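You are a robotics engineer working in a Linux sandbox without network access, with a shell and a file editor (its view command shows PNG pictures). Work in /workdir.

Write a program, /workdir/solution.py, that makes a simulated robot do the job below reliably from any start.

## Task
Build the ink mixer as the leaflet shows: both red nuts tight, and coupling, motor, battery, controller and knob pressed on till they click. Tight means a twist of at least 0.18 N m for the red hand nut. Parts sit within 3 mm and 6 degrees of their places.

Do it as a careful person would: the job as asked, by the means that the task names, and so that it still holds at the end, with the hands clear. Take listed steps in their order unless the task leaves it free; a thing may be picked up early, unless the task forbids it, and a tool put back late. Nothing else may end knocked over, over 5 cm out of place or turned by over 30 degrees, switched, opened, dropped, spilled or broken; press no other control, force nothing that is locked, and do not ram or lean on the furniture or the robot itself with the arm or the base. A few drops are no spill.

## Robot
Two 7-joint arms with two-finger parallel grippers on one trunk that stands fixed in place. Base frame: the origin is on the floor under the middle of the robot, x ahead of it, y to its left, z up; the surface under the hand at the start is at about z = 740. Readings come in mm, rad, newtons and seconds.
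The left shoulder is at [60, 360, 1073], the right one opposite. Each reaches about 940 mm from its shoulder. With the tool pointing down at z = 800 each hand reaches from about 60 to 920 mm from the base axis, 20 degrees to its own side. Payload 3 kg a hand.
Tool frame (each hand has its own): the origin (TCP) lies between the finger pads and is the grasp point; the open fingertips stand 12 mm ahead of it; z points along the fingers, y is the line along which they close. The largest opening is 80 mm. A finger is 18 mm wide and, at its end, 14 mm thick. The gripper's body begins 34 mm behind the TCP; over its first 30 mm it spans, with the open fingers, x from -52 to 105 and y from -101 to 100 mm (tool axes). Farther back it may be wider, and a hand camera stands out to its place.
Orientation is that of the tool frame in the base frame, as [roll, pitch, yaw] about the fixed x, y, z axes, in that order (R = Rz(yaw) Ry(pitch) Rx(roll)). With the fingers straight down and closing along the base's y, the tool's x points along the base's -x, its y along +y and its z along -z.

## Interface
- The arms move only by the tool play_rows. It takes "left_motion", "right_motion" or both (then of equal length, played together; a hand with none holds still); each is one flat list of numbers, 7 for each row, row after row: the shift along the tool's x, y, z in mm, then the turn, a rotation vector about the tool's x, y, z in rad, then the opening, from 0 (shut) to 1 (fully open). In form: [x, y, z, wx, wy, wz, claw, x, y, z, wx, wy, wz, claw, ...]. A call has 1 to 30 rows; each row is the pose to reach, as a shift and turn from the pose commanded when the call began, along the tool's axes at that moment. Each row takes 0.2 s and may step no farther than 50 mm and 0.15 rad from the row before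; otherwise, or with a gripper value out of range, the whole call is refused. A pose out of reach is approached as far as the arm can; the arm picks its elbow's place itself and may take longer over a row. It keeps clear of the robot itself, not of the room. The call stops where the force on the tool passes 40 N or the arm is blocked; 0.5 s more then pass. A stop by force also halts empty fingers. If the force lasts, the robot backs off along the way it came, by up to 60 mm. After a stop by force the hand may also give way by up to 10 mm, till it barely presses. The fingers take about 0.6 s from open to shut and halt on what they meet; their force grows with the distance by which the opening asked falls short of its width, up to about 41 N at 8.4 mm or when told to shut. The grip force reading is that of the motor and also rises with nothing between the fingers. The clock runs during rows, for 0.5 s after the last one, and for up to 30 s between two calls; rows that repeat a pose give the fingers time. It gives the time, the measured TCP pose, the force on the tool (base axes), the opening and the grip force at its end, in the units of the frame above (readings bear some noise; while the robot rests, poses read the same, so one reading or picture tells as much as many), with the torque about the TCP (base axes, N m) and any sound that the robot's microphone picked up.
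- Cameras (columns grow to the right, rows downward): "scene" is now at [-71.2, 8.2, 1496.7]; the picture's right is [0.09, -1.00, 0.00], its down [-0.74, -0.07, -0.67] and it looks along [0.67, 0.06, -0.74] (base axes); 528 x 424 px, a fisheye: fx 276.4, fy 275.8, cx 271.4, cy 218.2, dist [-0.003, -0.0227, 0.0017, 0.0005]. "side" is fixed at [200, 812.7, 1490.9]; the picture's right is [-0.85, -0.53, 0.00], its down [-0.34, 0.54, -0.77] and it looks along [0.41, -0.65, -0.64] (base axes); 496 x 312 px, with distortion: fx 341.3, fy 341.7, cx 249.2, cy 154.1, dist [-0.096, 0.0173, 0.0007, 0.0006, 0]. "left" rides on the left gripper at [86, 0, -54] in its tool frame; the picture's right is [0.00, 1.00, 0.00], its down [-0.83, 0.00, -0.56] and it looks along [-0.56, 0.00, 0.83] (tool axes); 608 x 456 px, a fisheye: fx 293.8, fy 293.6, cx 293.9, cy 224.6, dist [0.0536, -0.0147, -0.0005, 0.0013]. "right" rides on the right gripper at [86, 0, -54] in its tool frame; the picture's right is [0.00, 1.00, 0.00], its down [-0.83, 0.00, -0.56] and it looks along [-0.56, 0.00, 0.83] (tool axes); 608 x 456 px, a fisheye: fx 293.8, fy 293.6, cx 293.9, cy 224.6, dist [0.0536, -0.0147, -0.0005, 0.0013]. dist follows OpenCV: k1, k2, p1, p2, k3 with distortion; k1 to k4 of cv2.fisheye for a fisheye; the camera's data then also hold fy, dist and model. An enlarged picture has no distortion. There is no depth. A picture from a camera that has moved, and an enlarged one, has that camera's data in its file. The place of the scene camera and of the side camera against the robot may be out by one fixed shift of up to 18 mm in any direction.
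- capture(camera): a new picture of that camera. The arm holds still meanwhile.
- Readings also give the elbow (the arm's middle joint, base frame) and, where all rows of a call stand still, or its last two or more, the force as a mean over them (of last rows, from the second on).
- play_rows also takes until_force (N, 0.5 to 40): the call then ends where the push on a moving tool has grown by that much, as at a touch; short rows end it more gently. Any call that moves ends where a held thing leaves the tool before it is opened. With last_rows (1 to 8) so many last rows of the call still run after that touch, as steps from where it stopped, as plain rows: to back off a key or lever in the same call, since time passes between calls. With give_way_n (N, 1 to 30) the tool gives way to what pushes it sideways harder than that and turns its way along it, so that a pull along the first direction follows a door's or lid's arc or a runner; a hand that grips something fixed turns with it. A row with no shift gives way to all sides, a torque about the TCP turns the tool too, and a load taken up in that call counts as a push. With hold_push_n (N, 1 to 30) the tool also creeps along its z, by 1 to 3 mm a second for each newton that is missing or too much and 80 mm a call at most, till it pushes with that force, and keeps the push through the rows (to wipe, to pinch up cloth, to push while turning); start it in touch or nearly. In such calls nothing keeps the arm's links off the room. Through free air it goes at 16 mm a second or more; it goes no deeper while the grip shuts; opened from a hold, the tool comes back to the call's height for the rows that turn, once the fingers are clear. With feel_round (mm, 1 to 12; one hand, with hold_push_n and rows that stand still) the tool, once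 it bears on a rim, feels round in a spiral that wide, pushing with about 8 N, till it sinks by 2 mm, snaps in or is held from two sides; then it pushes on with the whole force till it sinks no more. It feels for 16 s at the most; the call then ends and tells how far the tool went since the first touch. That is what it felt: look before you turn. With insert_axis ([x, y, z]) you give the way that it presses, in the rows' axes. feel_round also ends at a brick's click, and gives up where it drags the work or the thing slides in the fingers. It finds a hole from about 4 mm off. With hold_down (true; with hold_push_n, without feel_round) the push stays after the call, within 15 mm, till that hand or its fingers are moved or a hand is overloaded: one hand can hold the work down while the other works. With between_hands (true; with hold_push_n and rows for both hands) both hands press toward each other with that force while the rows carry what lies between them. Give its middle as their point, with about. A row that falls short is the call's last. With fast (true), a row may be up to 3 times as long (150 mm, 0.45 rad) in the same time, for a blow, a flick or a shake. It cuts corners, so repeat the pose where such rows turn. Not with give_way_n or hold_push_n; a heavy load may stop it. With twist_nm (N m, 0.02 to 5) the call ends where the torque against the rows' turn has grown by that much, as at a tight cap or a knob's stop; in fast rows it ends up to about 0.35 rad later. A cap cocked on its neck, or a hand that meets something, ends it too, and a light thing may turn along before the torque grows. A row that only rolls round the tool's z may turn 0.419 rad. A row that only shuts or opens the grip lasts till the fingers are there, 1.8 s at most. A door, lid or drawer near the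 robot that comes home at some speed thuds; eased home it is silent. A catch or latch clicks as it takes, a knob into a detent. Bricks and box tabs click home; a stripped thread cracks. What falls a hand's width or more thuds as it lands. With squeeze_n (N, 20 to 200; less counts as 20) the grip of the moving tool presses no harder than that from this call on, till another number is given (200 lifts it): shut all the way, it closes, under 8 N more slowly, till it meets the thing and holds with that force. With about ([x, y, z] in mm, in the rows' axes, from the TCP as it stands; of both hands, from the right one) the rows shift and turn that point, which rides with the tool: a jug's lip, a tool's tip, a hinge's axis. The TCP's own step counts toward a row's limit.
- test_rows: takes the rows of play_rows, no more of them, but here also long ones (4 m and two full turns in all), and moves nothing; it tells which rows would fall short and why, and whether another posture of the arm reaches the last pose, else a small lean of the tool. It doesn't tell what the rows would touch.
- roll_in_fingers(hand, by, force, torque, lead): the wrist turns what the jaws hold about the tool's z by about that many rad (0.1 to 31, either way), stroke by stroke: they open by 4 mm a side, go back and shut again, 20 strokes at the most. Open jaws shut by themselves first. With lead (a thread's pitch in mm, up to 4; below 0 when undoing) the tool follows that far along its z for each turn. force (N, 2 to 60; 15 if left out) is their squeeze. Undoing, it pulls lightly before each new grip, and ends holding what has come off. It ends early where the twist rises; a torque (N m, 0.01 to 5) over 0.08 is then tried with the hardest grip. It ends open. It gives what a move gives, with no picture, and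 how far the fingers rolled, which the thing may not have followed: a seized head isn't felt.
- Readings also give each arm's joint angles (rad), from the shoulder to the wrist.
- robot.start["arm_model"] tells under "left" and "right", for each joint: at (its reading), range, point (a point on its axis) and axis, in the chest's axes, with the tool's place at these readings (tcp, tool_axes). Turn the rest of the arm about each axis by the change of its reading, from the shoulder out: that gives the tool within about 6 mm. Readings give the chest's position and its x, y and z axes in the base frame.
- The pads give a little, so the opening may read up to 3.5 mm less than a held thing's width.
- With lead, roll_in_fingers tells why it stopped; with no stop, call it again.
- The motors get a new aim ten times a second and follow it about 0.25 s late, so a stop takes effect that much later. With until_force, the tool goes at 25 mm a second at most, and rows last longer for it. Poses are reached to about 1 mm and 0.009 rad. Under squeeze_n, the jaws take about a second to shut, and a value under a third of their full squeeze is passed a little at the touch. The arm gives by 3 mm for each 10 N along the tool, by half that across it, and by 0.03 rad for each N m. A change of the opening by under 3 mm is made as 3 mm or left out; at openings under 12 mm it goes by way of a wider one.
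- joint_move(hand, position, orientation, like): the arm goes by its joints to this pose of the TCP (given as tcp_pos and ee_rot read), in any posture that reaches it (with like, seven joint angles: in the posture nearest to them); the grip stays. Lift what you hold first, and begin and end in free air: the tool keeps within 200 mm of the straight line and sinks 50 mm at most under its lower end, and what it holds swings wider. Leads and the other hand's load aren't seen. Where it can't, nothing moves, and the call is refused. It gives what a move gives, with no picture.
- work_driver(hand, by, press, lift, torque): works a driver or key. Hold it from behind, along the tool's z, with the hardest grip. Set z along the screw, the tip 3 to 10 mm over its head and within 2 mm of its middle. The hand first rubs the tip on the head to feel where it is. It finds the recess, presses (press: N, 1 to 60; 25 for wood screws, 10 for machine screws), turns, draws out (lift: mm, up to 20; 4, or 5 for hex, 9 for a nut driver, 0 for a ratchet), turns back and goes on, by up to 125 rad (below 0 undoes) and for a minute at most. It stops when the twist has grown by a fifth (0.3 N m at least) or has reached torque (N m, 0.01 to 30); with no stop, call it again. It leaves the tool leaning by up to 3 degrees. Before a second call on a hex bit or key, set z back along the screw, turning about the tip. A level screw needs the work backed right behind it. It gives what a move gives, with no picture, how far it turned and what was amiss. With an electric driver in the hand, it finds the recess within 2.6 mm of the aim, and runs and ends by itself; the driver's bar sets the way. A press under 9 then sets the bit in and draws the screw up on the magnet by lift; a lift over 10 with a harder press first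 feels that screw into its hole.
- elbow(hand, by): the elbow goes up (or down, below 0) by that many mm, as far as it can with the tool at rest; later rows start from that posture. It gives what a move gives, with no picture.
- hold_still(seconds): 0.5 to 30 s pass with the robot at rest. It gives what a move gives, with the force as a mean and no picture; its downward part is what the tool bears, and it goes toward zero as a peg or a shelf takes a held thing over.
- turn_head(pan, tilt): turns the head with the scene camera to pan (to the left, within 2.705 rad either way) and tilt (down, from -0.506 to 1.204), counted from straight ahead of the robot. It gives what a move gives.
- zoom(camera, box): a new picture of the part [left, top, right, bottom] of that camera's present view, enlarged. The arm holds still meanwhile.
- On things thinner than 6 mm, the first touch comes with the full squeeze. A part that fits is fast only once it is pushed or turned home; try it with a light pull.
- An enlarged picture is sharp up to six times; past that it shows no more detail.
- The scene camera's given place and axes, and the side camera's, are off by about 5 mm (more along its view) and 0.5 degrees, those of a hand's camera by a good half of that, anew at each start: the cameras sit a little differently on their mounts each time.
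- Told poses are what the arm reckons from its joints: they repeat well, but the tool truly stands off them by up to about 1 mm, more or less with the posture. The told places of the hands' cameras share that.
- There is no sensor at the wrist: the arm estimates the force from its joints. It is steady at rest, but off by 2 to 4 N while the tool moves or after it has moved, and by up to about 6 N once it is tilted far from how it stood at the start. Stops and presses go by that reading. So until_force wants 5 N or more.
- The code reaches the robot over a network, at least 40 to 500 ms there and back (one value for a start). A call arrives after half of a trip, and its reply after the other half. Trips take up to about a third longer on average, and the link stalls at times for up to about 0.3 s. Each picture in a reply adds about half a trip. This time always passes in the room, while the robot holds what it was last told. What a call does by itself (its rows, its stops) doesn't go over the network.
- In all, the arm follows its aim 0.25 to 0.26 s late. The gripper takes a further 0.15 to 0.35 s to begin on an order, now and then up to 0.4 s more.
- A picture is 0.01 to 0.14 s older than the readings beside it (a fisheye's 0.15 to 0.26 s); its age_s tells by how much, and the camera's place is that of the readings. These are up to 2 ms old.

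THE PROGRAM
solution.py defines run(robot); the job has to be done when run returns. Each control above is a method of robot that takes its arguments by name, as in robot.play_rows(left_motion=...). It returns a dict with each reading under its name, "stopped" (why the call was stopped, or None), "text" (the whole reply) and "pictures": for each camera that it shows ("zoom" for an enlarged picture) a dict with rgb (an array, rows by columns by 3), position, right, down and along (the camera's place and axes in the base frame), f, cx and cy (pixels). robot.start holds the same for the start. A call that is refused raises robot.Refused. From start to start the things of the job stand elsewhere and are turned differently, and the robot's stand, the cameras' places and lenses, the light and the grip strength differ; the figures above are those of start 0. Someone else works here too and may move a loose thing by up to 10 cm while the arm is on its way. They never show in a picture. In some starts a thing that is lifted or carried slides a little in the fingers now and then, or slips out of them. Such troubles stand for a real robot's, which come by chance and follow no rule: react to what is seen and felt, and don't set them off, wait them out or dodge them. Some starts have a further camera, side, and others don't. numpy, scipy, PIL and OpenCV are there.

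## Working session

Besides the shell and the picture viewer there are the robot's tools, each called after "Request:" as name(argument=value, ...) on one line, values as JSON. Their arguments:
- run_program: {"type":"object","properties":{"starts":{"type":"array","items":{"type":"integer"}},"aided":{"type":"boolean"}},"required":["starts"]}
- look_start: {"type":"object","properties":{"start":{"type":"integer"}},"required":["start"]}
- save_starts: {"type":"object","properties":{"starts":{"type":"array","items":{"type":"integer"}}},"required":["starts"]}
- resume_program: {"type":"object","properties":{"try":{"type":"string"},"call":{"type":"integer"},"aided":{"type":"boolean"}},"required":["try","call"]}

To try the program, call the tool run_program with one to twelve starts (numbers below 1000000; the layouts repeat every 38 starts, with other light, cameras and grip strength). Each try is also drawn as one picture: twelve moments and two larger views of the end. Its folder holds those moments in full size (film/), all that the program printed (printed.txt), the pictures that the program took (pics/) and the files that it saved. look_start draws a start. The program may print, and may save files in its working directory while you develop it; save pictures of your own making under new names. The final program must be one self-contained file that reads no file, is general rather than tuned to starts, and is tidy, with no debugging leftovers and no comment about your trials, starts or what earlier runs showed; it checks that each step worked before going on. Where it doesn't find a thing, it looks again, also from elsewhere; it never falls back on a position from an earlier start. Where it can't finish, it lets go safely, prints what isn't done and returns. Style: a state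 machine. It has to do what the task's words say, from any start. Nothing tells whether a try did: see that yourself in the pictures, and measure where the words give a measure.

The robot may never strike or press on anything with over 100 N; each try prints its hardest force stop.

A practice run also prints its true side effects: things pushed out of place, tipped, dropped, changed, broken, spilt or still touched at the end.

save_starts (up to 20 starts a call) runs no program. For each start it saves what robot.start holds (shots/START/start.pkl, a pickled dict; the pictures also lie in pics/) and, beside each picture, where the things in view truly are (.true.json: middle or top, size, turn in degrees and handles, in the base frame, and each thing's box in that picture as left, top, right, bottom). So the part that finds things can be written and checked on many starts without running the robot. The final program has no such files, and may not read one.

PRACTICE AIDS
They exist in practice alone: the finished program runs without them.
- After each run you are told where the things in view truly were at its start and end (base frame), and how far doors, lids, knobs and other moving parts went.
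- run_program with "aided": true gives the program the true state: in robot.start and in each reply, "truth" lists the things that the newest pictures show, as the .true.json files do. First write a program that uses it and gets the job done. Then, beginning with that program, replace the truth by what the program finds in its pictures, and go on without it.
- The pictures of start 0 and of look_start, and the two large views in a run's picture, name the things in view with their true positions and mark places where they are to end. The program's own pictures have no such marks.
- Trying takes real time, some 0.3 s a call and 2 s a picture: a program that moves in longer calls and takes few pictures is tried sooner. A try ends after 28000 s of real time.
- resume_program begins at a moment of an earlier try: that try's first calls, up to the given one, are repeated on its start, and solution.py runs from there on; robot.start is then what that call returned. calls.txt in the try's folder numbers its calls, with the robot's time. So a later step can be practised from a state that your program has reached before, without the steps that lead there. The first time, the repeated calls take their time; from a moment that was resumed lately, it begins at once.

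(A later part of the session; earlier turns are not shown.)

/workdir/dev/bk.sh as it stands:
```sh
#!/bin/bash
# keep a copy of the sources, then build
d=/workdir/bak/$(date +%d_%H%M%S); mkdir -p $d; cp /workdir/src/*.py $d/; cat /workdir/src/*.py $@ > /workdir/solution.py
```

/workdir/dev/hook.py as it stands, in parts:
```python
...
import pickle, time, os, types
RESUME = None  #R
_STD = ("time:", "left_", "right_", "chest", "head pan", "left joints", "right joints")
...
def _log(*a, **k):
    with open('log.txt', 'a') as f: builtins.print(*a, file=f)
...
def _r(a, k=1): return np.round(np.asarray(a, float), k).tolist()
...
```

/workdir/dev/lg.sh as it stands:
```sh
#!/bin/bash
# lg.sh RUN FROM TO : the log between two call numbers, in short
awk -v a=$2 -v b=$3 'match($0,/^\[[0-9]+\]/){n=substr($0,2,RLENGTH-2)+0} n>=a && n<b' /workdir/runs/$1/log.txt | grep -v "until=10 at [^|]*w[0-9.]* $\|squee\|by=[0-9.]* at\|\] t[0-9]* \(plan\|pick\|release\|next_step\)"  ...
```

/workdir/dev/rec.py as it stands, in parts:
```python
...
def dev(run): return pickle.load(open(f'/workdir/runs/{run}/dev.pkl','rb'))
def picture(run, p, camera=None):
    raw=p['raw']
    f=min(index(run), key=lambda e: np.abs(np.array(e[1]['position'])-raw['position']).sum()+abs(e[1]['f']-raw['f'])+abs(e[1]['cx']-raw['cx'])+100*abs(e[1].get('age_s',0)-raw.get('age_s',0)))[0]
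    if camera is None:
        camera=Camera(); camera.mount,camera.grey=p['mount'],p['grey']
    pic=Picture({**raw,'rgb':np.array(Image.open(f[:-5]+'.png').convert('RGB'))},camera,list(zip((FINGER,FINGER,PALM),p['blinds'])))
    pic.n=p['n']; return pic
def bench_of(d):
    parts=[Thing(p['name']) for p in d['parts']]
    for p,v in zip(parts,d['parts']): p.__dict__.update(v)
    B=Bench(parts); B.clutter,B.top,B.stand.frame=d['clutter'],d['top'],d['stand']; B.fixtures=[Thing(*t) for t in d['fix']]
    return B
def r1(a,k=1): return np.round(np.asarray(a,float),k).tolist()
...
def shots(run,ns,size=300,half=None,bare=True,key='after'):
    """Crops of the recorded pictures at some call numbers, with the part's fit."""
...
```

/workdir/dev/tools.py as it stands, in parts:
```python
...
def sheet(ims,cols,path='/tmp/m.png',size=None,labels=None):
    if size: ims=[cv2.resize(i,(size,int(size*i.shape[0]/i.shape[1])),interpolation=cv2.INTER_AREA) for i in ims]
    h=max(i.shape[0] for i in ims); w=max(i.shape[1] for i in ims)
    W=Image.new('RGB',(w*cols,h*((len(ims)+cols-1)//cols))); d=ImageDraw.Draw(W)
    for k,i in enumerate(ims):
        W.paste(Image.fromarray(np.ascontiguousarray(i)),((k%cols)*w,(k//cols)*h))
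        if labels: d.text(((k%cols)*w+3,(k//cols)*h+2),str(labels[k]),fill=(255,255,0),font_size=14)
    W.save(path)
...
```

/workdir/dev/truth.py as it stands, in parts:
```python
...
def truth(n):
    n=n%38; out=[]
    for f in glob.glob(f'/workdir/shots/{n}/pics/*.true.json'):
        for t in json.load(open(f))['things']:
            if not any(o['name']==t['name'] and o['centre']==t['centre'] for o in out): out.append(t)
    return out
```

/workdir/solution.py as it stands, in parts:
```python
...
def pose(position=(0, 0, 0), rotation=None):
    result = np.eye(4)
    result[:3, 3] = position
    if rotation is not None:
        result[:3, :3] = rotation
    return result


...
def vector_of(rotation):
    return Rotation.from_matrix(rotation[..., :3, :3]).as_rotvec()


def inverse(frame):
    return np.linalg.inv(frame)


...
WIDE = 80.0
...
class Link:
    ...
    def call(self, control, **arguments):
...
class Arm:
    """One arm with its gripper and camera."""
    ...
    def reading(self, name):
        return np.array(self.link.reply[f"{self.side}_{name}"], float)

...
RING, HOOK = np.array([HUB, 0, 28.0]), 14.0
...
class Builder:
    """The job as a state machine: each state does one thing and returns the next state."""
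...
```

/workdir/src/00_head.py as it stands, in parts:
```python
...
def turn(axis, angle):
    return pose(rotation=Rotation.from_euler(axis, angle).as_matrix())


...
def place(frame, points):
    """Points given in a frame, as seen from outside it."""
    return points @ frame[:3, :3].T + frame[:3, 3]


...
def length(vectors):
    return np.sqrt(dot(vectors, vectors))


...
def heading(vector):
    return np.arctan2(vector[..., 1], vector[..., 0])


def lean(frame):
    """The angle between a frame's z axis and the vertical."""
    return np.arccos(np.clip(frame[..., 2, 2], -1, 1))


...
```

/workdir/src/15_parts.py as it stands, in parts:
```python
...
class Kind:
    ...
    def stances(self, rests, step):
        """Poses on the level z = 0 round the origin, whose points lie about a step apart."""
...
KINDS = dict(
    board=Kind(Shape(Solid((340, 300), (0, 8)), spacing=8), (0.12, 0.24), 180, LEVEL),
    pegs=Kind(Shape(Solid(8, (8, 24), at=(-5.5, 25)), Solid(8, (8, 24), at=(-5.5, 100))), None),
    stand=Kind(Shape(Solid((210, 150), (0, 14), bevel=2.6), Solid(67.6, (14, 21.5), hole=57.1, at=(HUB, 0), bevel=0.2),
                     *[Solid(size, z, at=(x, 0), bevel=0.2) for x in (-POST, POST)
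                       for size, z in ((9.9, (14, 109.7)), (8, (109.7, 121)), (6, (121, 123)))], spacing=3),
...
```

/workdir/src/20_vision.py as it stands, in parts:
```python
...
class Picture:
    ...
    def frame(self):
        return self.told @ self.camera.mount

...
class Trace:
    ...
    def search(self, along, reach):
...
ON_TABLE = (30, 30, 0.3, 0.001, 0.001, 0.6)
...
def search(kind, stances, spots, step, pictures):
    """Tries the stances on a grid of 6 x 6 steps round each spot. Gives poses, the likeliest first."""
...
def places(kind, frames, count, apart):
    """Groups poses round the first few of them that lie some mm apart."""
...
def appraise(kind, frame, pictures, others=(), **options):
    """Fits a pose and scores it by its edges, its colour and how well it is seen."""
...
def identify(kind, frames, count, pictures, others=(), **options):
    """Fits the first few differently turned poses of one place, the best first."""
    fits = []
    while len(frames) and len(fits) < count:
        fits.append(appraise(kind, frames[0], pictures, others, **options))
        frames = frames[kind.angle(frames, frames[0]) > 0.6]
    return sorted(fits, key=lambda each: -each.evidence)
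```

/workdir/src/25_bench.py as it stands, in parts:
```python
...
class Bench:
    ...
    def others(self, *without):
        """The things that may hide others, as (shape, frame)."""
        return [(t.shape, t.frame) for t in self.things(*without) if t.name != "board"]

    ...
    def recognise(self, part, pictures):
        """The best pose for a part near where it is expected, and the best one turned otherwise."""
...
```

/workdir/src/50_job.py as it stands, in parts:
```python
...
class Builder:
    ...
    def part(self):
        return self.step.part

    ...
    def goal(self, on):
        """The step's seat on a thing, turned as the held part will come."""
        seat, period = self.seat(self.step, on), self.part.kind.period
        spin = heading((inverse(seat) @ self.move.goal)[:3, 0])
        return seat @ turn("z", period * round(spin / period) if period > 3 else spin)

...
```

```bash
cd /workdir; dev/lg.sh 026_start122 47 300 200
```

```text
[47] t138 clear_lane 
[47] t138 draw_stand 
track_mixer [50] True sh0.81 d[-1.0, -0.8, -0.6] rot[-4.0, -2.0, 4.0]
#55 l  at [682.6, 154.3, 767.4] F[-2.0, -2.0, -1.0] w25.5 row 9: the force on the tool passed its limit at 40 N (the readings are from after the stop)
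track_mixer [58] True sh0.84 d[1.5, 1.7, -0.4] rot[1.0, -0.0, -85.0]
[58] t159 draw_stand 
track_mixer [60] True sh0.76 d[1.2, -0.1, 0.6] rot[3.0, 1.0, -0.0]
#65 l  at [642.9, 118.2, 767.6] F[-2.0, 2.0, 0.0] w26.0 row 7: the force on the tool passed its limit at 66 N (the readings are from after the stop)
track_mixer [68] True sh0.79 d[2.2, -0.4, -0.3] rot[1.0, -0.0, 27.0]
[68] t177 draw_stand 
track_mixer [70] True sh0.83 d[-1.6, -0.3, -0.1] rot[-4.0, -0.0, -0.0]
#75 l  at [632.2, 109.1, 767.7] F[-1.0, -2.0, -1.0] w25.4 row 4: the force on the tool passed its limit at 40 N (the readings are from after the stop)
track_mixer [78] True sh0.84 d[0.3, 1.9, -0.2] rot[0.0, -1.0, 27.0]
[78] t194 tune_cameras 
tune [82, 84, 87] True sh0.68 d[0.5, 0.9, 0.2]
tune [91, 93, 95] True sh0.74 d[-0.1, 0.1, 0.0]
mounts [([1.3, -1.9, -8.3], [-1.0, -1.0, -5.0]), ([1.3, 3.5, -5.7], [-4.0, 4.0, -4.0])] stand [632.2, 121.4, 739.0]
[95] t248 locate beaker
recognise [98, 101] [772.8, 636.6, 746.7] L0.1 sh0.72 ev219 sc0.47 rival [772.7, 636.4, 818.0] L179.7 sh0.78 ev192 sc0.59
recognise [98, 101, 103] [772.8, 636.5, 746.8] L0.1 sh0.75 ev368 sc0.54 rival [772.8, 636.5, 818.1] L179.9 sh0.81 ev317 sc0.66
recognise [98, 101, 103, 107] [772.7, 636.5, 746.7] L0.0 sh0.74 ev484 sc0.55 rival [772.7, 636.6, 818.1] L179.9 sh0.81 ev425 sc0.69
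SEAT left w56 z66 tilt -8->-8 lean 0->0 to [633.0, 111.0]
[113] t290 carry beaker
measure_hold [115] True sh0.84 d[-0.1, -0.1, 0.3] rot[0.0, 6.0, -0.0]
track_mixer [115] True sh0.78 d[-0.5, -0.2, 0.2] rot[1.0, 2.0, 1.0]
measure_hold [117] True sh0.85 d[-0.0, 0.1, 0.1] rot[-1.0, 2.0, 0.0]
track_mixer [117] True sh0.87 d[-0.1, -0.0, 0.0] rot[1.0, 1.0, 0.0]
[117] t298 insert beaker
#119 l until=7 at [632.2, 111.1, 819.1] F[0.0, -1.0, 0.0] w54.2 
[121] t304 check beaker
track_mixer [123, 127] True sh0.78 d[0.2, 0.4, -0.5] rot[-4.0, 1.0, 3.0]
seat error [0.2, 0.3, 0.0] [632.7, 111.8, 752.8] L0.0 sh0.77 ev229 sc0.53 
[127] t317 locate paddle
recognise [129, 131] [820.4, 511.7, 746.8] L0.1 sh0.77 ev258 sc0.50 rival [820.8, 511.7, 747.2] L0.2 sh0.39 ev-5 sc0.25
SEAT left w12 z83 tilt -8->-8 lean 0->0 to [633.0, 112.0]
[137] t346 carry paddle
measure_hold [139] True sh0.66 d[0.3, 0.1, -0.0] rot[-0.0, 2.0, -2.0]
track_mixer [139] True sh0.70 d[-0.0, 0.1, 0.5] rot[2.0, -2.0, -6.0]
[139] t351 insert paddle
#141 l until=7 at [632.3, 112.0, 840.5] F[0.0, -1.0, 2.0] w12.0 
[143] t359 check paddle
track_mixer [146, 149] True sh0.69 d[0.3, -0.1, -0.8] rot[-0.0, -1.0, -5.0]
seat error [0.9, 0.3, -0.3] [632.4, 112.6, 756.1] L0.0 sh0.75 ev177 sc0.49 
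[149] t371 locate lid
recognise [152, 156] [706.8, 429.1, 746.6] L0.1 sh0.90 ev249 sc0.68 rival [706.9, 429.1, 768.5] L179.3 sh0.52 ev89 sc0.39
SEAT left w58 z22 tilt 22->22 lean 0->0 to [633.0, 112.0]
[162] t398 carry lid
measure_hold [164] True sh0.91 d[0.1, -0.1, 0.1] rot[2.0, -15.0, 1.0]
track_mixer [164] True sh0.73 d[-0.7, -0.4, 1.8] rot[2.0, 0.0, 7.0]
[164] t402 insert lid
#166 l until=7 at [632.3, 112.2, 879.0] F[2.0, -2.0, -0.0] w55.2 
#167 l until=7 at [632.6, 111.5, 839.4] F[1.0, -2.0, 1.0] w55.2 
[169] t411 check lid
track_mixer [171, 173] True sh0.77 d[0.8, 0.2, -1.2] rot[-2.0, 0.0, -1.0]
seat error [0.4, -0.0, -0.5] [632.9, 111.8, 816.6] L0.0 sh0.87 ev216 sc0.63 
[173] t422 locate spacer
recognise [176, 178] [659.5, 502.9, 746.8] L0.1 sh0.78 ev157 sc0.52 rival [613.8, 458.0, 761.2] L87.5 sh0.25 ev-61 sc0.15
SEAT left w24 z78 tilt 0->0 lean 0->0 to [642.0, 47.0]
[184] t449 carry spacer
measure_hold [187] True sh0.92 d[-0.5, -0.0, -0.2] rot[-0.0, 6.0, -0.0]
track_mixer [187] True sh0.71 d[-0.2, 0.2, 0.5] rot[1.0, -0.0, -0.0]
[187] t455 insert spacer
#189 l until=7 at [641.4, 47.2, 830.7] F[1.0, -3.0, 3.0] w23.2 
[191] t465 check spacer
track_mixer [194, 197] True sh0.79 d[0.4, -0.2, -0.4] rot[-0.0, -0.0, -1.0]
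seat error [-0.4, -0.2, -0.5] [642.0, 46.6, 752.7] L0.0 sh0.90 ev189 sc0.48 
[197] t476 locate spacer
recognise [200, 202] [706.7, 581.9, 746.7] L0.1 sh0.93 ev218 sc0.50 rival [710.2, 635.6, 757.5] L86.5 sh0.25 ev-67 sc0.12
SEAT left w24 z78 tilt 0->0 lean 0->0 to [623.0, 196.0]
[208] t500 carry spacer
measure_hold [210] True sh0.66 d[-5.3, -0.1, 18.1] rot[0.0, -184.0, 0.0]
track_mixer [210] True sh0.71 d[-0.3, -0.1, 0.1] rot[1.0, 2.0, 4.0]
[210] t504 insert spacer
#212 l until=7 at [625.7, 199.2, 960.7] F[-0.0, -1.0, -2.0] w22.2 row 1: TOUCH
#213 l hold_=10 feel_=4 at [628.0, 197.7, 928.0] F[1.0, -1.0, -0.0] w22.2 went: [2.2, -1.5, -32.7] | row 3: SANK
#214 l until=7 at [628.0, 197.9, 927.3] F[1.0, -1.0, -1.0] w22.2 row 1: TOUCH
#215 l hold_=10 feel_=4 at [624.2, 197.0, 849.5] F[1.0, -1.0, 5.0] w22.2 went: [-3.7, -0.6, -77.9]
#216 l until=7 at [624.5, 197.1, 849.4] F[-1.0, -1.0, 3.0] w22.2 row 1: TOUCH
[218] t542 check spacer
track_mixer [221, 223] True sh0.71 d[0.3, 0.2, 0.7] rot[1.0, -1.0, -1.0]
seat error [0.7, -0.7, -0.9] [623.1, 196.6, 753.1] L0.0 sh0.83 ev133 sc0.45 
[223] t558 locate bridge
recognise [227, 229] [789.6, -63.5, 757.6] L179.3 sh0.71 ev452 sc0.51 rival [790.4, -63.4, 746.4] L1.5 sh0.43 ev129 sc0.31
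STAGE right w32 z-3 tilt 30->-51 lean 179->99 to [440.0, 302.0]
[237] t597 set_down bridge
measure_hold [241] True sh0.41 d[6.6, 0.1, -3.2] rot[-4.0, -164.0, 6.0]
#242 r until=8 at [439.6, 293.3, 810.6] F[-1.0, 2.0, -3.0] w31.7 
#243 r until=5 at [440.8, 292.1, 801.5] F[-1.0, 2.0, -2.0] w31.7 
[245] t614 locate bridge
recognise [249, 251] [438.9, 341.0, 750.3] L177.3 sh0.52 ev153 sc0.37 rival [439.6, 337.2, 738.1] L1.4 sh0.35 ev-171 sc0.24
STAGE left w62 z-8 tilt 40->-39 lean 177->99 to [436.0, 717.0]
[257] t647 set_down bridge
measure_hold [259] True sh0.67 d[-0.7, -0.0, 0.4] rot[-1.0, 2.0, 1.0]
#260 l until=8 at [437.4, 733.7, 794.9] F[1.0, -1.0, -3.0] w61.7 
#261 l until=5 at [437.9, 734.3, 789.2] F[2.0, -1.0, -3.0] w61.7 row 6: TOUCH
[263] t659 locate bridge
recognise [266, 268] [437.5, 713.7, 815.8] L103.6 sh0.10 ev-592 sc0.06 rival [434.9, 715.1, 817.8] L101.6 sh0.11 ev-597 sc0.05
[268] t670 search bridge
review [270, 272, 274, 276] 
found bri(491,665 L4) bus(624,661 L2) nut(489,-97 L6) nut(400,-10 L0) cou(608,555 L2) mot(562,466 L89) bat(683,-123 L91) con(715,-201 L176) kno(589,-203 L1)
[276] t690 locate bridge
recognise [278, 280] [491.7, 665.1, 743.5] L3.5 sh0.70 ev1144 sc0.52 rival [474.3, 655.2, 742.5] L3.4 sh0.56 ev602 sc0.40
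SEAT left w62 z16 tilt -3->0 lean 3->0 to [632.0, 121.0]
[286] t718 carry bridge
measure_hold [288] True sh0.76 d[0.2, 0.3, 0.2] rot[4.0, 5.0, 4.0]
track_mixer [288] True sh0.63 d[-0.6, 0.2, -1.2] rot[-1.0, -2.0, -0.0]
[288] t724 insert bridge
#290 l until=7 at [662.7, 115.3, 857.3] F[-1.0, -1.0, 0.0] w61.8 
[292] t731 check bridge
track_mixer [296, 298] True sh0.67 d[0.3, -0.1, 1.1] rot[1.0, 1.0, -1.0]
seat error [0.0, -0.2, -0.7] [632.1, 121.6, 841.1] L0.0 sh0.74 ev1242 sc0.52 
[298] t748 locate bush
recognise [301, 303] [624.4, 661.5, 747.0] L0.0 sh0.87 ev141 sc0.61 rival [624.6, 672.8, 756.2] L76.7 sh0.50 ev32 sc0.35
```

```bash
cd /workdir/dev; cat > v1.py <<'E'
from rec import *
run='026_start122'
ims=shots(run,[229,251],400)
sheet(ims,4)
print([ (t['name'],t['centre'],t.get('yaw')) for t in truth(8) if 'bridge' in t['name']] if 0 else '')
E
python3 v1.py; grep -h "recognise" -B1 ../runs/02[3-6]*/log.txt | grep -A1 "locate bridge" | grep recog | cut -c1-150; cat truth.py | head -20
```

```text
     recognise [244, 246] [798.7, -76.3, 749.3] L0.3 sh0.76 ev1400 sc0.56 rival [797.2, -96.3, 749.2] L0.5 sh0.60 ev772 sc0.43
     recognise [227, 229] [848.3, -207.7, 748.0] L0.2 sh0.63 ev860 sc0.46 rival [848.1, -207.7, 758.3] L179.0 sh0.68 ev425 sc0.50
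     recognise [228, 230] [842.2, -56.3, 747.9] L0.2 sh0.73 ev1228 sc0.54 rival [837.8, -36.7, 748.0] L0.4 sh0.59 ev698 sc0.42
     recognise [254, 256] [841.8, -55.9, 748.3] L0.0 sh0.80 ev1500 sc0.59 rival [837.4, -36.4, 748.4] L0.2 sh0.63 ev848 sc0.45
     recognise [271, 273] [781.5, -136.7, 748.1] L0.0 sh0.80 ev1524 sc0.59 rival [791.5, -119.3, 748.2] L0.2 sh0.60 ev770 sc0.43
     recognise [205, 207] [747.8, -60.0, 748.7] L0.2 sh0.79 ev1500 sc0.59 rival [748.2, -40.0, 748.7] L0.4 sh0.61 ev790 sc0.44
     recognise [225, 227] [827.1, -204.2, 749.5] L0.1 sh0.76 ev1364 sc0.57 rival [827.9, -224.2, 749.6] L0.1 sh0.58 ev704 sc0.42
     recognise [246, 248] [817.6, -253.2, 747.4] L0.2 sh0.80 ev1520 sc0.60 rival [819.9, -233.4, 747.4] L0.4 sh0.64 ev893 sc0.46
     recognise [195, 198] [850.5, -91.5, 748.5] L0.1 sh0.78 ev1465 sc0.58 rival [850.8, -71.5, 748.6] L0.3 sh0.59 ev736 sc0.42
     recognise [213, 215] [432.7, -111.0, 740.7] L0.1 sh0.81 ev1493 sc0.59 rival [449.9, -121.1, 740.8] L0.1 sh0.60 ev723 sc0.43
     recognise [195, 197] [798.7, -194.9, 747.4] L0.2 sh0.83 ev1608 sc0.61 rival [799.9, -214.8, 747.4] L0.3 sh0.64 ev899 sc0.46
     recognise [378, 380] [805.1, -100.2, 747.4] L0.1 sh0.82 ev1592 sc0.61 rival [805.1, -80.2, 747.4] L0.3 sh0.62 ev839 sc0.44
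     recognise [200, 202] [794.9, -194.8, 748.5] L0.2 sh0.81 ev1557 sc0.61 rival [794.6, -174.8, 748.5] L0.3 sh0.61 ev796 sc0.44
     recognise [227, 229] [789.6, -63.5, 757.6] L179.3 sh0.71 ev452 sc0.51 rival [790.4, -63.4, 746.4] L1.5 sh0.43 ev129 sc0.31
     recognise [249, 251] [438.9, 341.0, 750.3] L177.3 sh0.52 ev153 sc0.37 rival [439.6, 337.2, 738.1] L1.4 sh0.35 ev-171 sc0.24
     recognise [266, 268] [437.5, 713.7, 815.8] L103.6 sh0.10 ev-592 sc0.06 rival [434.9, 715.1, 817.8] L101.6 sh0.11 ev-597 sc0.05
     recognise [278, 280] [491.7, 665.1, 743.5] L3.5 sh0.70 ev1144 sc0.52 rival [474.3, 655.2, 742.5] L3.4 sh0.56 ev602 sc0.40
     recognise [189, 191] [755.4, -200.0, 749.2] L0.0 sh0.81 ev1550 sc0.60 rival [755.4, -180.0, 749.2] L0.0 sh0.63 ev878 sc0.46
     recognise [183, 185] [755.9, -200.4, 748.4] L0.2 sh0.79 ev1463 sc0.59 rival [755.9, -180.3, 748.4] L0.3 sh0.62 ev834 sc0.45
     recognise [197, 199] [754.9, -249.6, 747.7] L0.0 sh0.83 ev1567 sc0.62 rival [754.9, -229.7, 747.7] L0.3 sh0.63 ev845 sc0.45
     recognise [260, 262] [855.8, -200.6, 749.6] L0.1 sh0.76 ev1395 sc0.57 rival [855.8, -180.6, 749.6] L0.2 sh0.58 ev692 sc0.42
import json,glob
def truth(n):
    n=n%38; out=[]
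    for f in glob.glob(f'/workdir/shots/{n}/pics/*.true.json'):
        for t in json.load(open(f))['things']:
            if not any(o['name']==t['name'] and o['centre']==t['centre'] for o in out): out.append(t)
    return out
```

View /tmp/m.png

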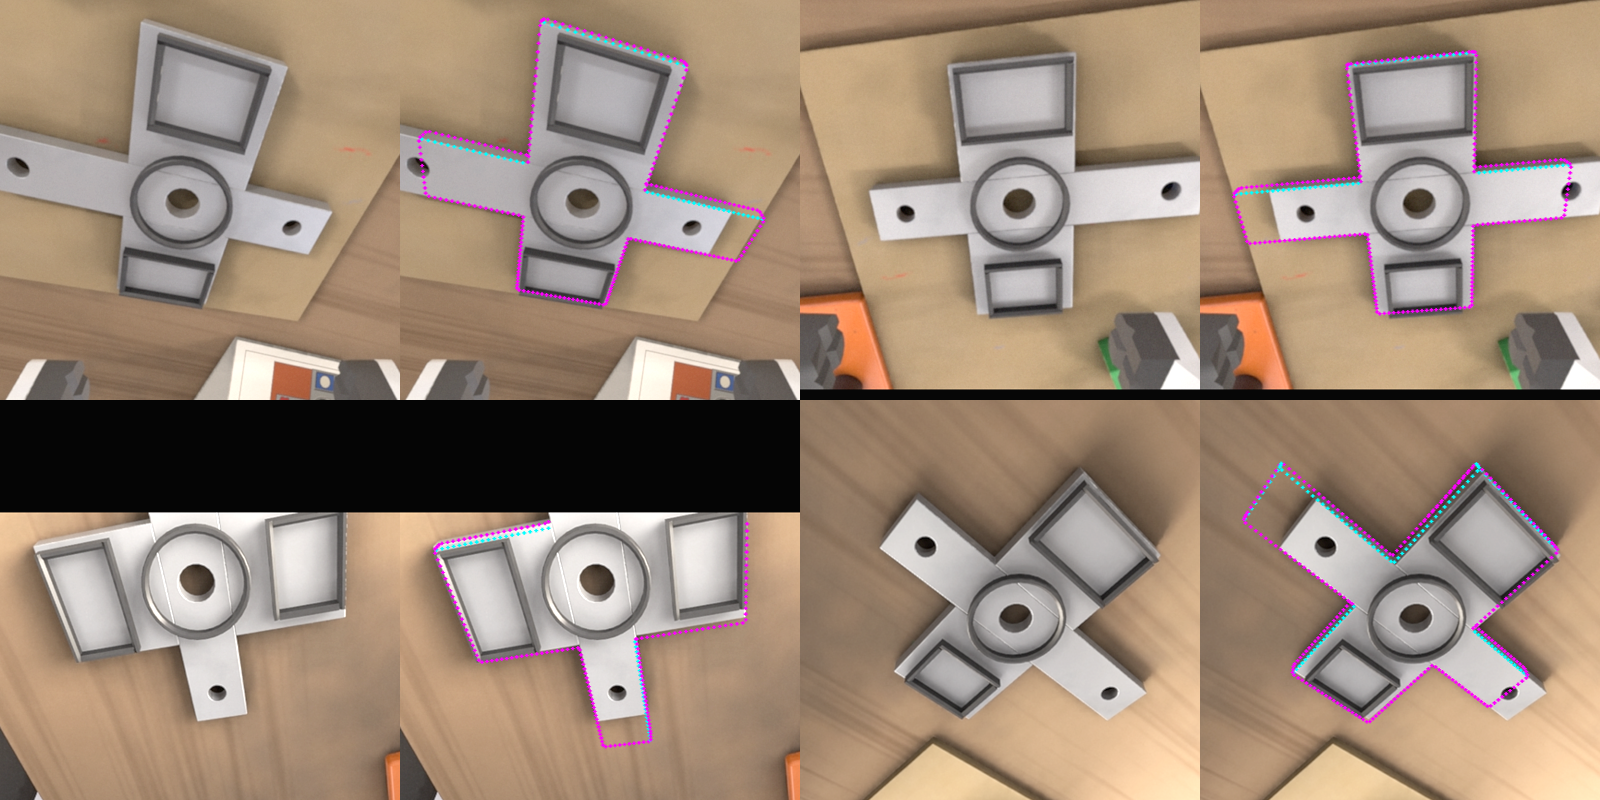

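```bash
cd /workdir/dev; cat > r5.py <<'E'
from rec import *
run,n=sys.argv[1],int(sys.argv[2])
r=[r for r in dev(run)['recs'] if r['n']==n and r['what']=='recognise'][0]
B=bench_of(r['bench']); part=B.parts[r['part']]; P=[picture(run,q) for q in r['pics']]
kind=part.kind
print('prior',r1(part.frame[:3,3]),np.degrees([lean(part.frame),heading(part.frame[:3,0])]).round(), [(f.name,r1(f.middle)) for f in B.fixtures])
spots=B.spots(18,part); spots=spots[length((spots-part.middle)[:,:2])<26]; print(spots.tolist())
g=search(kind,kind.stances(kind.rests,4),spots,3,P)
for f in g[:6]: print(r1(f[:3,3]),np.degrees([lean(f),heading(f[:3,0])]).round())
for f in identify(kind,g,5,P,B.others(part),reaches=(5,2.5,1.2,.7)): print('fit',r1(f.frame[:3,3]),np.degrees([lean(f.frame),heading(f.frame[:3,0])]).round(),'%.2f %.0f'%(f.share,f.evidence))
for f in B.recognise(part,P): print('res',r1(f.frame[:3,3]),np.degrees([lean(f.frame),heading(f.frame[:3,0])]).round(),'%.2f %.0f'%(f.share,f.evidence))
E
python3 r5.py 026_start122 229; head -5 ../runs/026_start122/log.txt | cut -c1-400
```

```text
prior [806.6, -50.7, 741.9] [  2. -91.] [('board', [720.5, 530.4, 744.0]), ('pegs', [714.6, 592.9, 756.0])]
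[[789.0, -53.0, 740.0], [789.0, -35.0, 740.0], [807.0, -71.0, 740.0], [807.0, -53.0, 740.0], [807.0, -35.0, 740.0], [825.0, -53.0, 740.0], [825.0, -35.0, 740.0]]
[790.5, -60.5, 740.0] [ 0. 94.]
[787.5, -60.5, 740.0] [ 0. 97.]
[790.5, -60.5, 740.0] [  0. 100.]
[787.5, -60.5, 740.0] [  0. 103.]
[793.5, -60.5, 740.0] [ 0. 91.]
[799.5, -78.5, 740.0] [  0. -85.]
fit [790.4, -63.4, 746.4] [ 1. 95.] 0.43 129
fit [798.3, -80.8, 737.9] [  3. -85.] 0.25 -586
fit [798.9, -71.4, 743.7] [ 1. 15.] 0.19 -767
fit [798.1, -78.8, 744.0] [  2. -28.] 0.17 -869
fit [787.1, -61.3, 741.1] [   2. -170.] 0.14 -949
res [789.6, -63.5, 757.6] [179.  96.] 0.71 452
res [790.4, -63.4, 746.4] [ 1. 95.] 0.43 129
[0] t0 survey 
     tune [3, 5, 7, 9, 11, 13, 16, 18, 20, 22, 24, 27] True sh0.38 d[745.6, 222.6, 739.7]
     read_survey [3, 5, 7, 9, 11, 13, 16, 18, 20, 22, 24, 27] True
     found bea(772,636 L0) pad(820,511 L0) lid(707,429 L1) spa(660,503 L1) spa(707,581 L0) bri(807,-50 L2) bus(624,661 L2) nut(489,-97 L6) nut(603,34 L7) cou(608,555 L2) mot(562,466 L89) bat(683,-123 L91) con(715,-201 L176) kno(589,-203 L1)
     mounts [([0.8, -0.8, -7.4], [-1.0, 1.0, -3.0]), ([2.1, 3.2, -1.6], [-2.0, -1.0, -10.0])] stand [745.6, 222.6, 739.7]
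```

```bash
cd /workdir/dev; cat > b5.py <<'E'
from rec import *
for run in sys.argv[1:]:
    d=dev(run); r=[r for r in d['recs'] if r['what']=='read_survey'][0]
    P=[picture(run,q) for q in r['pics']]
    # mounts after the survey
    A=d['snaps'][1]['arms']
    for i,p in enumerate(P): p.camera.mount,p.camera.grey=A[i//6][:2]
    B=bench_of(r['after']); B.fixtures=[]
    for p in B.parts: p.frame=None
    kind=KINDS['board']; stances=np.array([turn("z", a) for a in np.radians(np.arange(-12, 13, 1.5))])
    out=[]
    for group in places(kind, search(kind, stances, B.spots(24, B.stand), 4, P), 3, 290):
        f=max((appraise(kind, e[0], P, B.others(), reaches=(8, 4, 1.5), freedom=ON_TABLE) for e in places(kind, group, 4, 8)), key=lambda e: e.share)
        out.append('%s %.0f sh%.2f'%(r1(f.frame[:2,3],0),np.degrees(heading(f.frame[:3,0])),f.share))
    print(run,out,[r1(a[0][:3,3]) for a in A],[r1(a[0][:3,3]) for a in d['snaps'][-1]['arms']],flush=True)
E
cd ../runs; R=(02[3-6]*); cd ../dev; ls ../runs/*/dev.pkl | grep "02[3-6]" | cut -d/ -f3 | xargs -P2 -n4 python3 b5.py
```

```text
024_start42 ['[673.0, -83.0] -1 sh0.70', '[681.0, 516.0] 0 sh0.83', '[688.0, 216.0] 0 sh0.46'] [[2.8, 2.7, 2.6], [1.3, 3.5, 0.4]] [[2.9, 3.0, 2.9], [1.1, 3.5, 0.7]]
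023_start39 ['[730.0, 466.0] 0 sh0.68', '[730.0, -132.0] 0 sh0.64', '[737.0, 168.0] 0 sh0.49'] [[-2.7, 0.9, -5.4], [1.8, 1.1, 2.2]] [[-2.6, 0.7, -5.5], [0.7, 0.6, 1.6]]
024_start51 ['[681.0, 415.0] -0 sh0.60', '[680.0, -176.0] -0 sh0.62', '[339.0, -175.0] -0 sh0.32'] [[2.6, -0.0, 8.6], [1.6, 4.6, -0.6]] [[2.8, 0.3, 8.8], [1.2, 6.2, -1.0]]
023_start40 ['[731.0, 415.0] -0 sh0.70', '[731.0, -175.0] 0 sh0.73', '[389.0, 415.0] -0 sh0.28'] [[2.4, 0.2, 4.4], [-1.0, 1.2, 1.4]] [[2.5, 0.1, 4.4], [-2.9, 0.9, 0.9]]
024_start55 ['[731.0, 365.0] 0 sh0.72', '[731.0, -225.0] 0 sh0.73', '[714.0, -525.0] -0 sh0.49'] [[-1.4, 1.0, 0.8], [1.0, 0.4, 1.0]] [[-1.8, 0.6, 0.4], [0.3, -0.1, 1.3]]
023_start52 ['[781.0, 364.0] -0 sh0.72', '[772.0, -229.0] -2 sh0.68', '[805.0, 70.0] -2 sh0.37'] [[-0.4, 1.4, 3.8], [-0.4, -0.3, 0.8]] [[-1.1, 0.8, 3.2], [-0.0, 0.1, 0.7]]
023_start64 ['[780.0, 465.0] -0 sh0.72', '[780.0, -124.0] -0 sh0.66', '[765.0, 765.0] 0 sh0.53'] [[-0.9, 1.8, 3.1], [3.3, -0.4, -1.8]] [[-1.4, 1.2, 3.4], [2.5, 0.3, -2.6]]
024_start60 ['[731.0, 414.0] -0 sh0.75', '[730.0, -175.0] 0 sh0.76', '[714.0, 714.0] -0 sh0.36'] [[-2.3, 2.4, 1.6], [2.2, 0.0, -0.5]] [[-2.8, 2.0, 1.1], [1.1, -0.1, -0.5]]
024_start63 ['[775.0, -115.0] -1 sh0.66', '[780.0, 466.0] -0 sh0.64', '[766.0, 767.0] 0 sh0.47'] [[3.2, 0.7, -0.9], [2.2, 2.6, 1.8]] [[3.4, 1.6, -0.4], [1.0, 2.8, 1.0]]
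026_start119 ['[729.0, 365.0] 0 sh0.63', '[720.0, -221.0] 1 sh0.72', '[808.0, -520.0] 1 sh0.33'] [[0.7, -0.9, -0.2], [-1.2, -4.3, -2.6]] [[0.0, -2.4, -0.9], [-1.9, -4.6, -3.1]]
024_start75 ['[671.0, 311.0] -1 sh0.70', '[679.0, -275.0] -0 sh0.72', '[670.0, -576.0] 0 sh0.42'] [[0.4, -2.2, 0.4], [-0.8, 0.8, 4.9]] [[0.4, -2.3, 0.5], [-1.2, 0.5, 4.9]]
026_start122 ['[720.0, 530.0] 0 sh0.77', '[730.0, -74.0] 0 sh0.44', '[736.0, 226.0] 0 sh0.43'] [[0.8, -0.8, -7.4], [2.1, 3.2, -1.6]] [[1.3, -1.9, -8.3], [1.3, 3.5, -5.7]]
025_start83 ['[730.0, 366.0] 0 sh0.58', '[730.0, -225.0] -0 sh0.73', '[770.0, -525.0] -0 sh0.42'] [[4.1, 1.8, 0.2], [-0.1, -0.5, -3.8]] [[3.6, 2.1, 0.5], [-0.8, -1.1, -3.9]]
026_start125 ['[680.0, 366.0] 0 sh0.59', '[681.0, -225.0] -0 sh0.78', '[757.0, -525.0] 0 sh0.43'] [[1.0, 2.2, 5.7], [1.7, 2.9, 0.5]] [[1.1, 2.3, 5.7], [1.6, 2.6, -0.7]]
025_start91 ['[730.0, 465.0] -0 sh0.67', '[730.0, -125.0] 0 sh0.73', '[736.0, 175.0] -0 sh0.41'] [[-0.4, 3.4, -0.6], [1.3, 1.0, 1.1]] [[-0.6, 3.7, -0.3], [0.7, 0.0, 1.3]]
026_start126 ['[681.0, 365.0] 0 sh0.60', '[682.0, -226.0] -0 sh0.72', '[668.0, -525.0] -0 sh0.45'] [[1.9, 4.2, 1.5], [-2.9, 3.4, 4.0]] [[1.8, 3.6, 1.2], [-3.6, 3.6, 4.0]]
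026_start130 ['[680.0, 316.0] 0 sh0.63', '[680.0, -274.0] 0 sh0.79', '[685.0, -576.0] 0 sh0.34'] [[-0.3, 1.3, -1.4], [2.1, -0.1, -2.2]] [[-0.7, 2.1, -1.3], [2.0, -0.8, -2.4]]
026_start132 ['[780.0, 367.0] 0 sh0.58', '[781.0, -226.0] 0 sh0.69', '[752.0, -526.0] 0 sh0.44'] [[-0.4, 0.8, 0.1], [0.7, 0.6, -0.2]] [[0.3, 1.1, 0.3], [-0.4, 0.7, -1.7]]
```

```bash
cd /workdir/dev; grep -h -A7 "insert nut" ../runs/02[3-6]*/log.txt | grep -B1 -A2 "feel_" | cut -c1-230; cat > drops.py <<'E'
from rec import *
for run in sorted(glob.glob('/workdir/runs/02[2-9]*')+glob.glob('/workdir/runs/0[3-9]*')):
    run=run.split('/')[-1]
    try: d=dev(run)
    except FileNotFoundError: continue
    post={p[0]:p for p in d['post']}; S=d['snaps']
    for i,s in enumerate(S):
        if s['state']=='dropped':
            k=s['part']; p=post[max(n for n in post if n<=s['n'])]; org=s['origin'][:3,3]; goal=s['move'][3][:3,3]
            later=[t for t in S[i+1:] if t['state']=='plan' and t['part']==k]
            name=s['bench']['parts'][k]['name']
            if later:
                F=later[0]['bench']['parts'][k]['frame']; m=place(F,KINDS[name].shape.centre)
                res='-> %s L%.0f  moved %.0f'%(r1(m,0),np.degrees(lean(F)),length((m-p[5])[:2]))
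            else: res='LOST'
            print(run[4:],s['n'],name,'stage'*s['staging'],'from',r1(org[:2],0),'at',r1(p[5],0),'goal',r1(goal[:2],0),res)
E
python3 drops.py
```

```text
     #306 l until=7 at [519.1, 87.9, 877.3] F[-1.0, -1.0, 0.0] w27.6 row 2 (left hand): TOUCH
     #307 l hold_=10 feel_=4 at [518.1, 85.7, 873.5] F[-1.0, -1.0, 1.0] w27.6 the left tool went since the first touch: [-1.2, -2.1, -3.7] | row 3 (left hand): it sank and bears again, or is held from two sides
     #308 l until=7 at [518.1, 85.7, 873.5] F[-1.0, -1.0, 0.0] w27.6 row 1 (left hand): TOUCH
[308] t749 screw nut
--
     #334 r until=7 at [642.9, 94.1, 876.6] F[2.0, 1.0, 1.0] w27.7 row 2 (right hand): TOUCH
     #335 r hold_=10 feel_=4 at [642.1, 94.3, 873.6] F[3.0, 2.0, 1.0] w27.7 the right tool went since the first touch: [-0.9, 0.1, -3.2] | row 3 (right hand): it sank and bears again, or is held from two sides
     #336 r until=7 at [642.1, 94.3, 873.6] F[3.0, 2.0, 1.0] w27.7 row 1 (right hand): TOUCH
[336] t803 screw nut
--
     #287 r until=7 at [609.2, 148.9, 876.2] F[-0.0, 0.0, 1.0] w27.8 row 2 (right hand): TOUCH
     #288 r hold_=10 feel_=4 at [610.6, 148.1, 872.7] F[-0.0, -0.0, 2.0] w27.8 the right tool went since the first touch: [0.7, -1.4, -3.4] | row 3 (right hand): it sank and bears again, or is held from two sides
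     #289 r until=7 at [610.6, 148.1, 872.7] F[-0.0, 1.0, 1.0] w27.8 row 1 (right hand): TOUCH
[289] t691 screw nut
--
     #500 r until=7 at [594.3, -1.4, 878.1] F[0.0, -1.0, 1.0] w27.1 row 2 (right hand): TOUCH
     #501 r hold_=10 feel_=4 at [595.8, -2.5, 874.6] F[1.0, -1.0, -0.0] w27.1 the right tool went since the first touch: [1.4, -1.3, -3.6] | row 3 (right hand): it sank and bears again, or is held from two sides
     #502 r until=7 at [595.8, -2.5, 874.6] F[0.0, -1.0, -0.0] w27.1 row 1 (right hand): TOUCH
[502] t1751 screw nut
--
     #296 l until=7 at [459.7, 198.4, 884.7] F[-2.0, -1.0, 1.0] w27.7 row 2 (left hand): TOUCH
     #297 l hold_=10 feel_=4 at [458.9, 197.8, 881.3] F[0.0, -1.0, -1.0] w27.7 the left tool went since the first touch: [-0.9, -0.6, -2.8] | row 3 (left hand): it sank and bears again, or is held from two sides
     #298 l until=7 at [458.9, 197.8, 881.3] F[-0.0, 0.0, 1.0] w27.7 row 1 (left hand): TOUCH
[298] t899 screw nut
--
     #338 l until=7 at [681.6, 42.2, 876.0] F[-1.0, 2.0, -0.0] w27.8 row 2 (left hand): TOUCH
     #339 l hold_=10 feel_=4 at [680.8, 42.2, 874.8] F[2.0, 2.0, 1.0] w27.8 the left tool went since the first touch: [-1.1, 0.1, -3.0] | row 3 (left hand): it sank and bears again, or is held from two sides
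     #340 l until=7 at [681.1, 42.0, 874.8] F[0.0, 2.0, 0.0] w27.8 row 1 (left hand): TOUCH
[340] t938 screw nut
--
     #318 r until=7 at [603.2, 156.7, 880.9] F[-1.0, -1.0, -0.0] w27.0 row 2 (right hand): TOUCH
     #319 r hold_=10 feel_=4 at [603.7, 157.1, 878.1] F[-1.0, -1.0, 1.0] w27.0 the right tool went since the first touch: [0.1, 0.0, -0.1] | row 3 (right hand): it sank and bears again, or is held from two sides
     #320 r until=7 at [603.7, 157.1, 878.1] F[-0.0, -1.0, 0.0] w27.0 row 1 (right hand): TOUCH
[320] t742 screw nut
--
     #282 r until=7 at [592.8, 153.2, 882.8] F[-1.0, -2.0, 0.0] w27.1 row 2 (right hand): TOUCH
     #283 r hold_=10 feel_=4 at [592.0, 151.1, 879.1] F[0.0, -3.0, 2.0] w27.1 the right tool went since the first touch: [-1.2, -2.1, -3.6] | row 3 (right hand): it sank and bears again, or is held from two sides
     #284 r until=7 at [592.0, 151.1, 879.1] F[0.0, -2.0, 1.0] w27.1 row 1 (right hand): TOUCH
[284] t967 screw nut
--
     #253 r until=7 at [538.8, 51.4, 876.7] F[1.0, -1.0, 1.0] w27.7 row 2 (right hand): TOUCH
     #254 r hold_=10 feel_=4 at [537.3, 51.6, 873.0] F[0.0, -1.0, 2.0] w27.7 the right tool went since the first touch: [-0.4, -0.2, -3.0] | row 3 (right hand): it sank and bears again, or is held from two sides
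     #255 r until=7 at [537.3, 51.6, 873.0] F[1.0, -0.0, 1.0] w27.7 row 1 (right hand): TOUCH
[255] t618 screw nut
start3 181 spacer  from [650.0, 524.0] at [599.0, 395.0, 954.0] goal [557.0, 291.0] -> [623.0, 458.0, 792.0] L0  moved 67
start3 250 bridge  from [755.0, -50.0] at [755.0, -86.0, 882.0] goal [538.0, 219.0] -> [756.0, -54.0, 757.0] L0  moved 32
start3 410 motor stage from [403.0, 423.0] at [441.0, 472.0, 822.0] goal [558.0, 494.0] -> [409.0, 485.0, 764.0] L90  moved 35
start40 236 bush  from [651.0, 580.0] at [621.0, 386.0, 910.0] goal [577.0, 96.0] -> [629.0, 432.0, 757.0] L0  moved 47
start40 256 bush  from [629.0, 432.0] at [577.0, 97.0, 911.0] goal [577.0, 96.0] -> [625.0, 433.0, 757.0] L0  moved 339
start40 432 motor  from [497.0, 348.0] at [502.0, 327.0, 948.0] goal [576.0, 96.0] -> [479.0, 319.0, 764.0] L90  moved 25
start40 500 battery stage from [735.0, -332.0] at [526.0, -342.0, 806.0] goal [520.0, -347.0] -> [574.0, -347.0, 760.0] L0  moved 49
start51 101 paddle stage from [619.0, 630.0] at [606.0, 687.0, 815.0] goal [476.0, 712.0] -> [603.0, 726.0, 759.0] L100  moved 39
start51 493 knob  from [432.0, -228.0] at [433.0, -228.0, 944.0] goal [540.0, 182.0] -> [444.0, -264.0, 752.0] L0  moved 38
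start55 104 paddle  from [824.0, 385.0] at [728.0, 246.0, 920.0] goal [596.0, 56.0] -> [828.0, 394.0, 761.0] L97  moved 179
start55 213 spacer  from [754.0, 397.0] at [753.0, 395.0, 954.0] goal [681.0, 42.0] -> [751.0, 396.0, 791.0] L0  moved 3
start63 249 bush stage from [883.0, 594.0] at [638.0, 643.0, 787.0] goal [500.0, 670.0] -> [675.0, 626.0, 749.0] L0  moved 41
start63 269 bush  from [675.0, 626.0] at [676.0, 626.0, 786.0] goal [538.0, 148.0] -> [675.0, 626.0, 749.0] L0  moved 0
start63 534 controller  from [479.0, -69.0] at [530.0, 202.0, 897.0] goal [530.0, 203.0] -> [480.0, -70.0, 756.0] L0  moved 277
start91 125 paddle  from [507.0, 666.0] at [510.0, 567.0, 920.0] goal [522.0, 139.0] -> [504.0, 638.0, 797.0] L0  moved 71
start91 147 paddle  from [504.0, 637.0] at [504.0, 636.0, 919.0] goal [522.0, 139.0] -> [543.0, 744.0, 756.0] L101  moved 115
start91 185 paddle  from [487.0, 706.0] at [486.0, 705.0, 914.0] goal [522.0, 139.0] -> [486.0, 706.0, 798.0] L0  moved 1
start91 247 lid  from [749.0, 368.0] at [524.0, 139.0, 911.0] goal [522.0, 139.0] -> [748.0, 369.0, 756.0] L0  moved 321
start91 344 spacer  from [838.0, 443.0] at [838.0, 443.0, 949.0] goal [560.0, 216.0] -> [837.0, 442.0, 792.0] L0  moved 2
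start119 232 bush  from [636.0, 416.0] at [636.0, 416.0, 791.0] goal [582.0, 69.0] -> [635.0, 417.0, 757.0] L0  moved 1
start119 466 battery  from [439.0, -111.0] at [440.0, -111.0, 914.0] goal [594.0, 123.0] -> [452.0, -77.0, 755.0] L90  moved 36
start132 153 paddle  from [878.0, 364.0] at [876.0, 362.0, 936.0] goal [570.0, 89.0] -> [879.0, 365.0, 808.0] L0  moved 4
start132 294 bush  from [683.0, 418.0] at [648.0, 316.0, 912.0] goal [570.0, 88.0] -> [665.0, 365.0, 758.0] L0  moved 51
start132 371 nut stage from [547.0, 136.0] at [481.0, 290.0, 900.0] goal [477.0, 289.0] LOST
```

```bash
cd /workdir; cat > dev/e20.py <<'E'

def _pull(self, frames, **o):
    if len(frames) > 4 and self.opening == HOOK + 15 and not o:
        start = self.tool; fr = [start] + frames; fine = []
        for a, b in zip(fr, fr[1:]): fine += [pose(a[:3, 3] + (b - a)[:3, 3] * s, a[:3, :3]) for s in (1 / 3, 2 / 3, 1)]
        _log("  start", _r(start[:3, 3]), _r(self.reading("ft_force")), self.width, self.reading("gripper_force"), "x", _r(start[:3, 0], 2), "z", _r(start[:3, 2], 2))
        cmd = start
        for i in range(0, len(fine), 3):
            steps = inverse(cmd) @ np.array(fine[i:i + 3]); cmd = fine[i:i + 3][-1]
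            rows = np.c_[steps[:, :3, 3], vector_of(steps), np.full(len(steps), self.opening / WIDE)]
            r = self.link.call("play_rows", **{f"{self.side}_motion": rows.ravel().tolist()})
            _log("  lag", _r((self.tool - cmd)[:3, 3]), "F", _r(self.reading("ft_force")), "M", _r(self.reading("moment"), 2), self.width, r["stopped"])
            if r["stopped"]: return False
        return True
    return _play(self, frames, **o)
_play = Arm.play; Arm.play = _pull
Builder.tune_cameras = lambda self: None
E
dev/bk.sh dev/hook.py dev/e20.py; sed -i "s/^RESUME = None  #R/RESUME = ('026_start122', 47)/" solution.py; sed -n 55,66p runs/026_start122/calls.txt
```

```text
55 155.1 s play_rows
56 156.7 s play_rows
57 158.8 s play_rows
58 159.0 s zoom
59 163.9 s play_rows
60 164.1 s zoom
61 166.0 s play_rows
62 168.2 s play_rows
63 169.7 s play_rows
64 171.2 s play_rows
65 173.2 s play_rows
66 174.5 s play_rows
```

Request:
resume_program(try="026_start122", call=47)

```text
start 122: the program ran to its end; ended at 181 s after 28 calls; force stops 0; side effects: none; picture: runs/027_start122/film.png
truly, at the start (base frame, mm): mixer stand middle [745.0, 223.0, 801.0], turned 99.0 degrees; mixing beaker middle [773.0, 636.0, 783.0], turned 103.0 degrees; stirring paddle middle [820.0, 511.0, 806.0], turned -90.0 degrees; splash lid middle [707.0, 429.0, 756.0], turned -45.0 degrees; spacer tube middle [659.0, 503.0, 792.0], turned -43.0 degrees; spacer tube middle [707.0, 582.0, 792.0], turned 6.0 degrees; mixer bridge middle [805.0, -50.0, 756.0], turned -90.0 degrees; shaft bush middle [624.0, 661.0, 756.0], turned 28.0 degrees; red hand nut middle [605.0, 35.0, 757.0], turned -90.0 degrees; red hand nut middle [489.0, -95.0, 749.0], turned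 -7.0 degrees; drive coupling middle [607.0, 555.0, 757.0], turned 81.0 degrees; mixer motor middle [561.0, 466.0, 772.0], turned -60.0 degrees; battery pack middle [680.0, -123.0, 763.0], turned -71.0 degrees; speed controller middle [714.0, -201.0, 763.0], turned -12.0 degrees; speed knob middle [587.0, -202.0, 757.0], turned -142.0 degrees
truly, at the end (base frame, mm): mixer stand middle [590.0, 71.0, 801.0], turned 100.0 degrees; mixing beaker middle [773.0, 636.0, 783.0], turned 103.0 degrees; stirring paddle middle [820.0, 511.0, 806.0], turned -90.0 degrees; splash lid middle [707.0, 429.0, 756.0], turned -45.0 degrees; spacer tube middle [659.0, 503.0, 792.0], turned -43.0 degrees; spacer tube middle [707.0, 582.0, 792.0], turned 6.0 degrees; mixer bridge middle [802.0, -111.0, 756.0], turned -79.0 degrees; shaft bush middle [624.0, 661.0, 756.0], turned 28.0 degrees; red hand nut middle [400.0, -7.0, 749.0], turned -90.0 degrees; red hand nut middle [489.0, -95.0, 749.0], turned -7.0 degrees; drive coupling middle [607.0, 555.0, 757.0], turned 81.0 degrees; mixer motor middle [561.0, 466.0, 772.0], turned -60.0 degrees; battery pack middle [692.0, -202.0, 763.0], turned -61.0 degrees; speed controller middle [739.0, -274.0, 763.0], turned -2.0 degrees; speed knob middle [613.0, -297.0, 757.0], turned -132.0 degrees; mixer parts board middle [735.0, -161.0, 744.0], turned -78.0 degrees
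```

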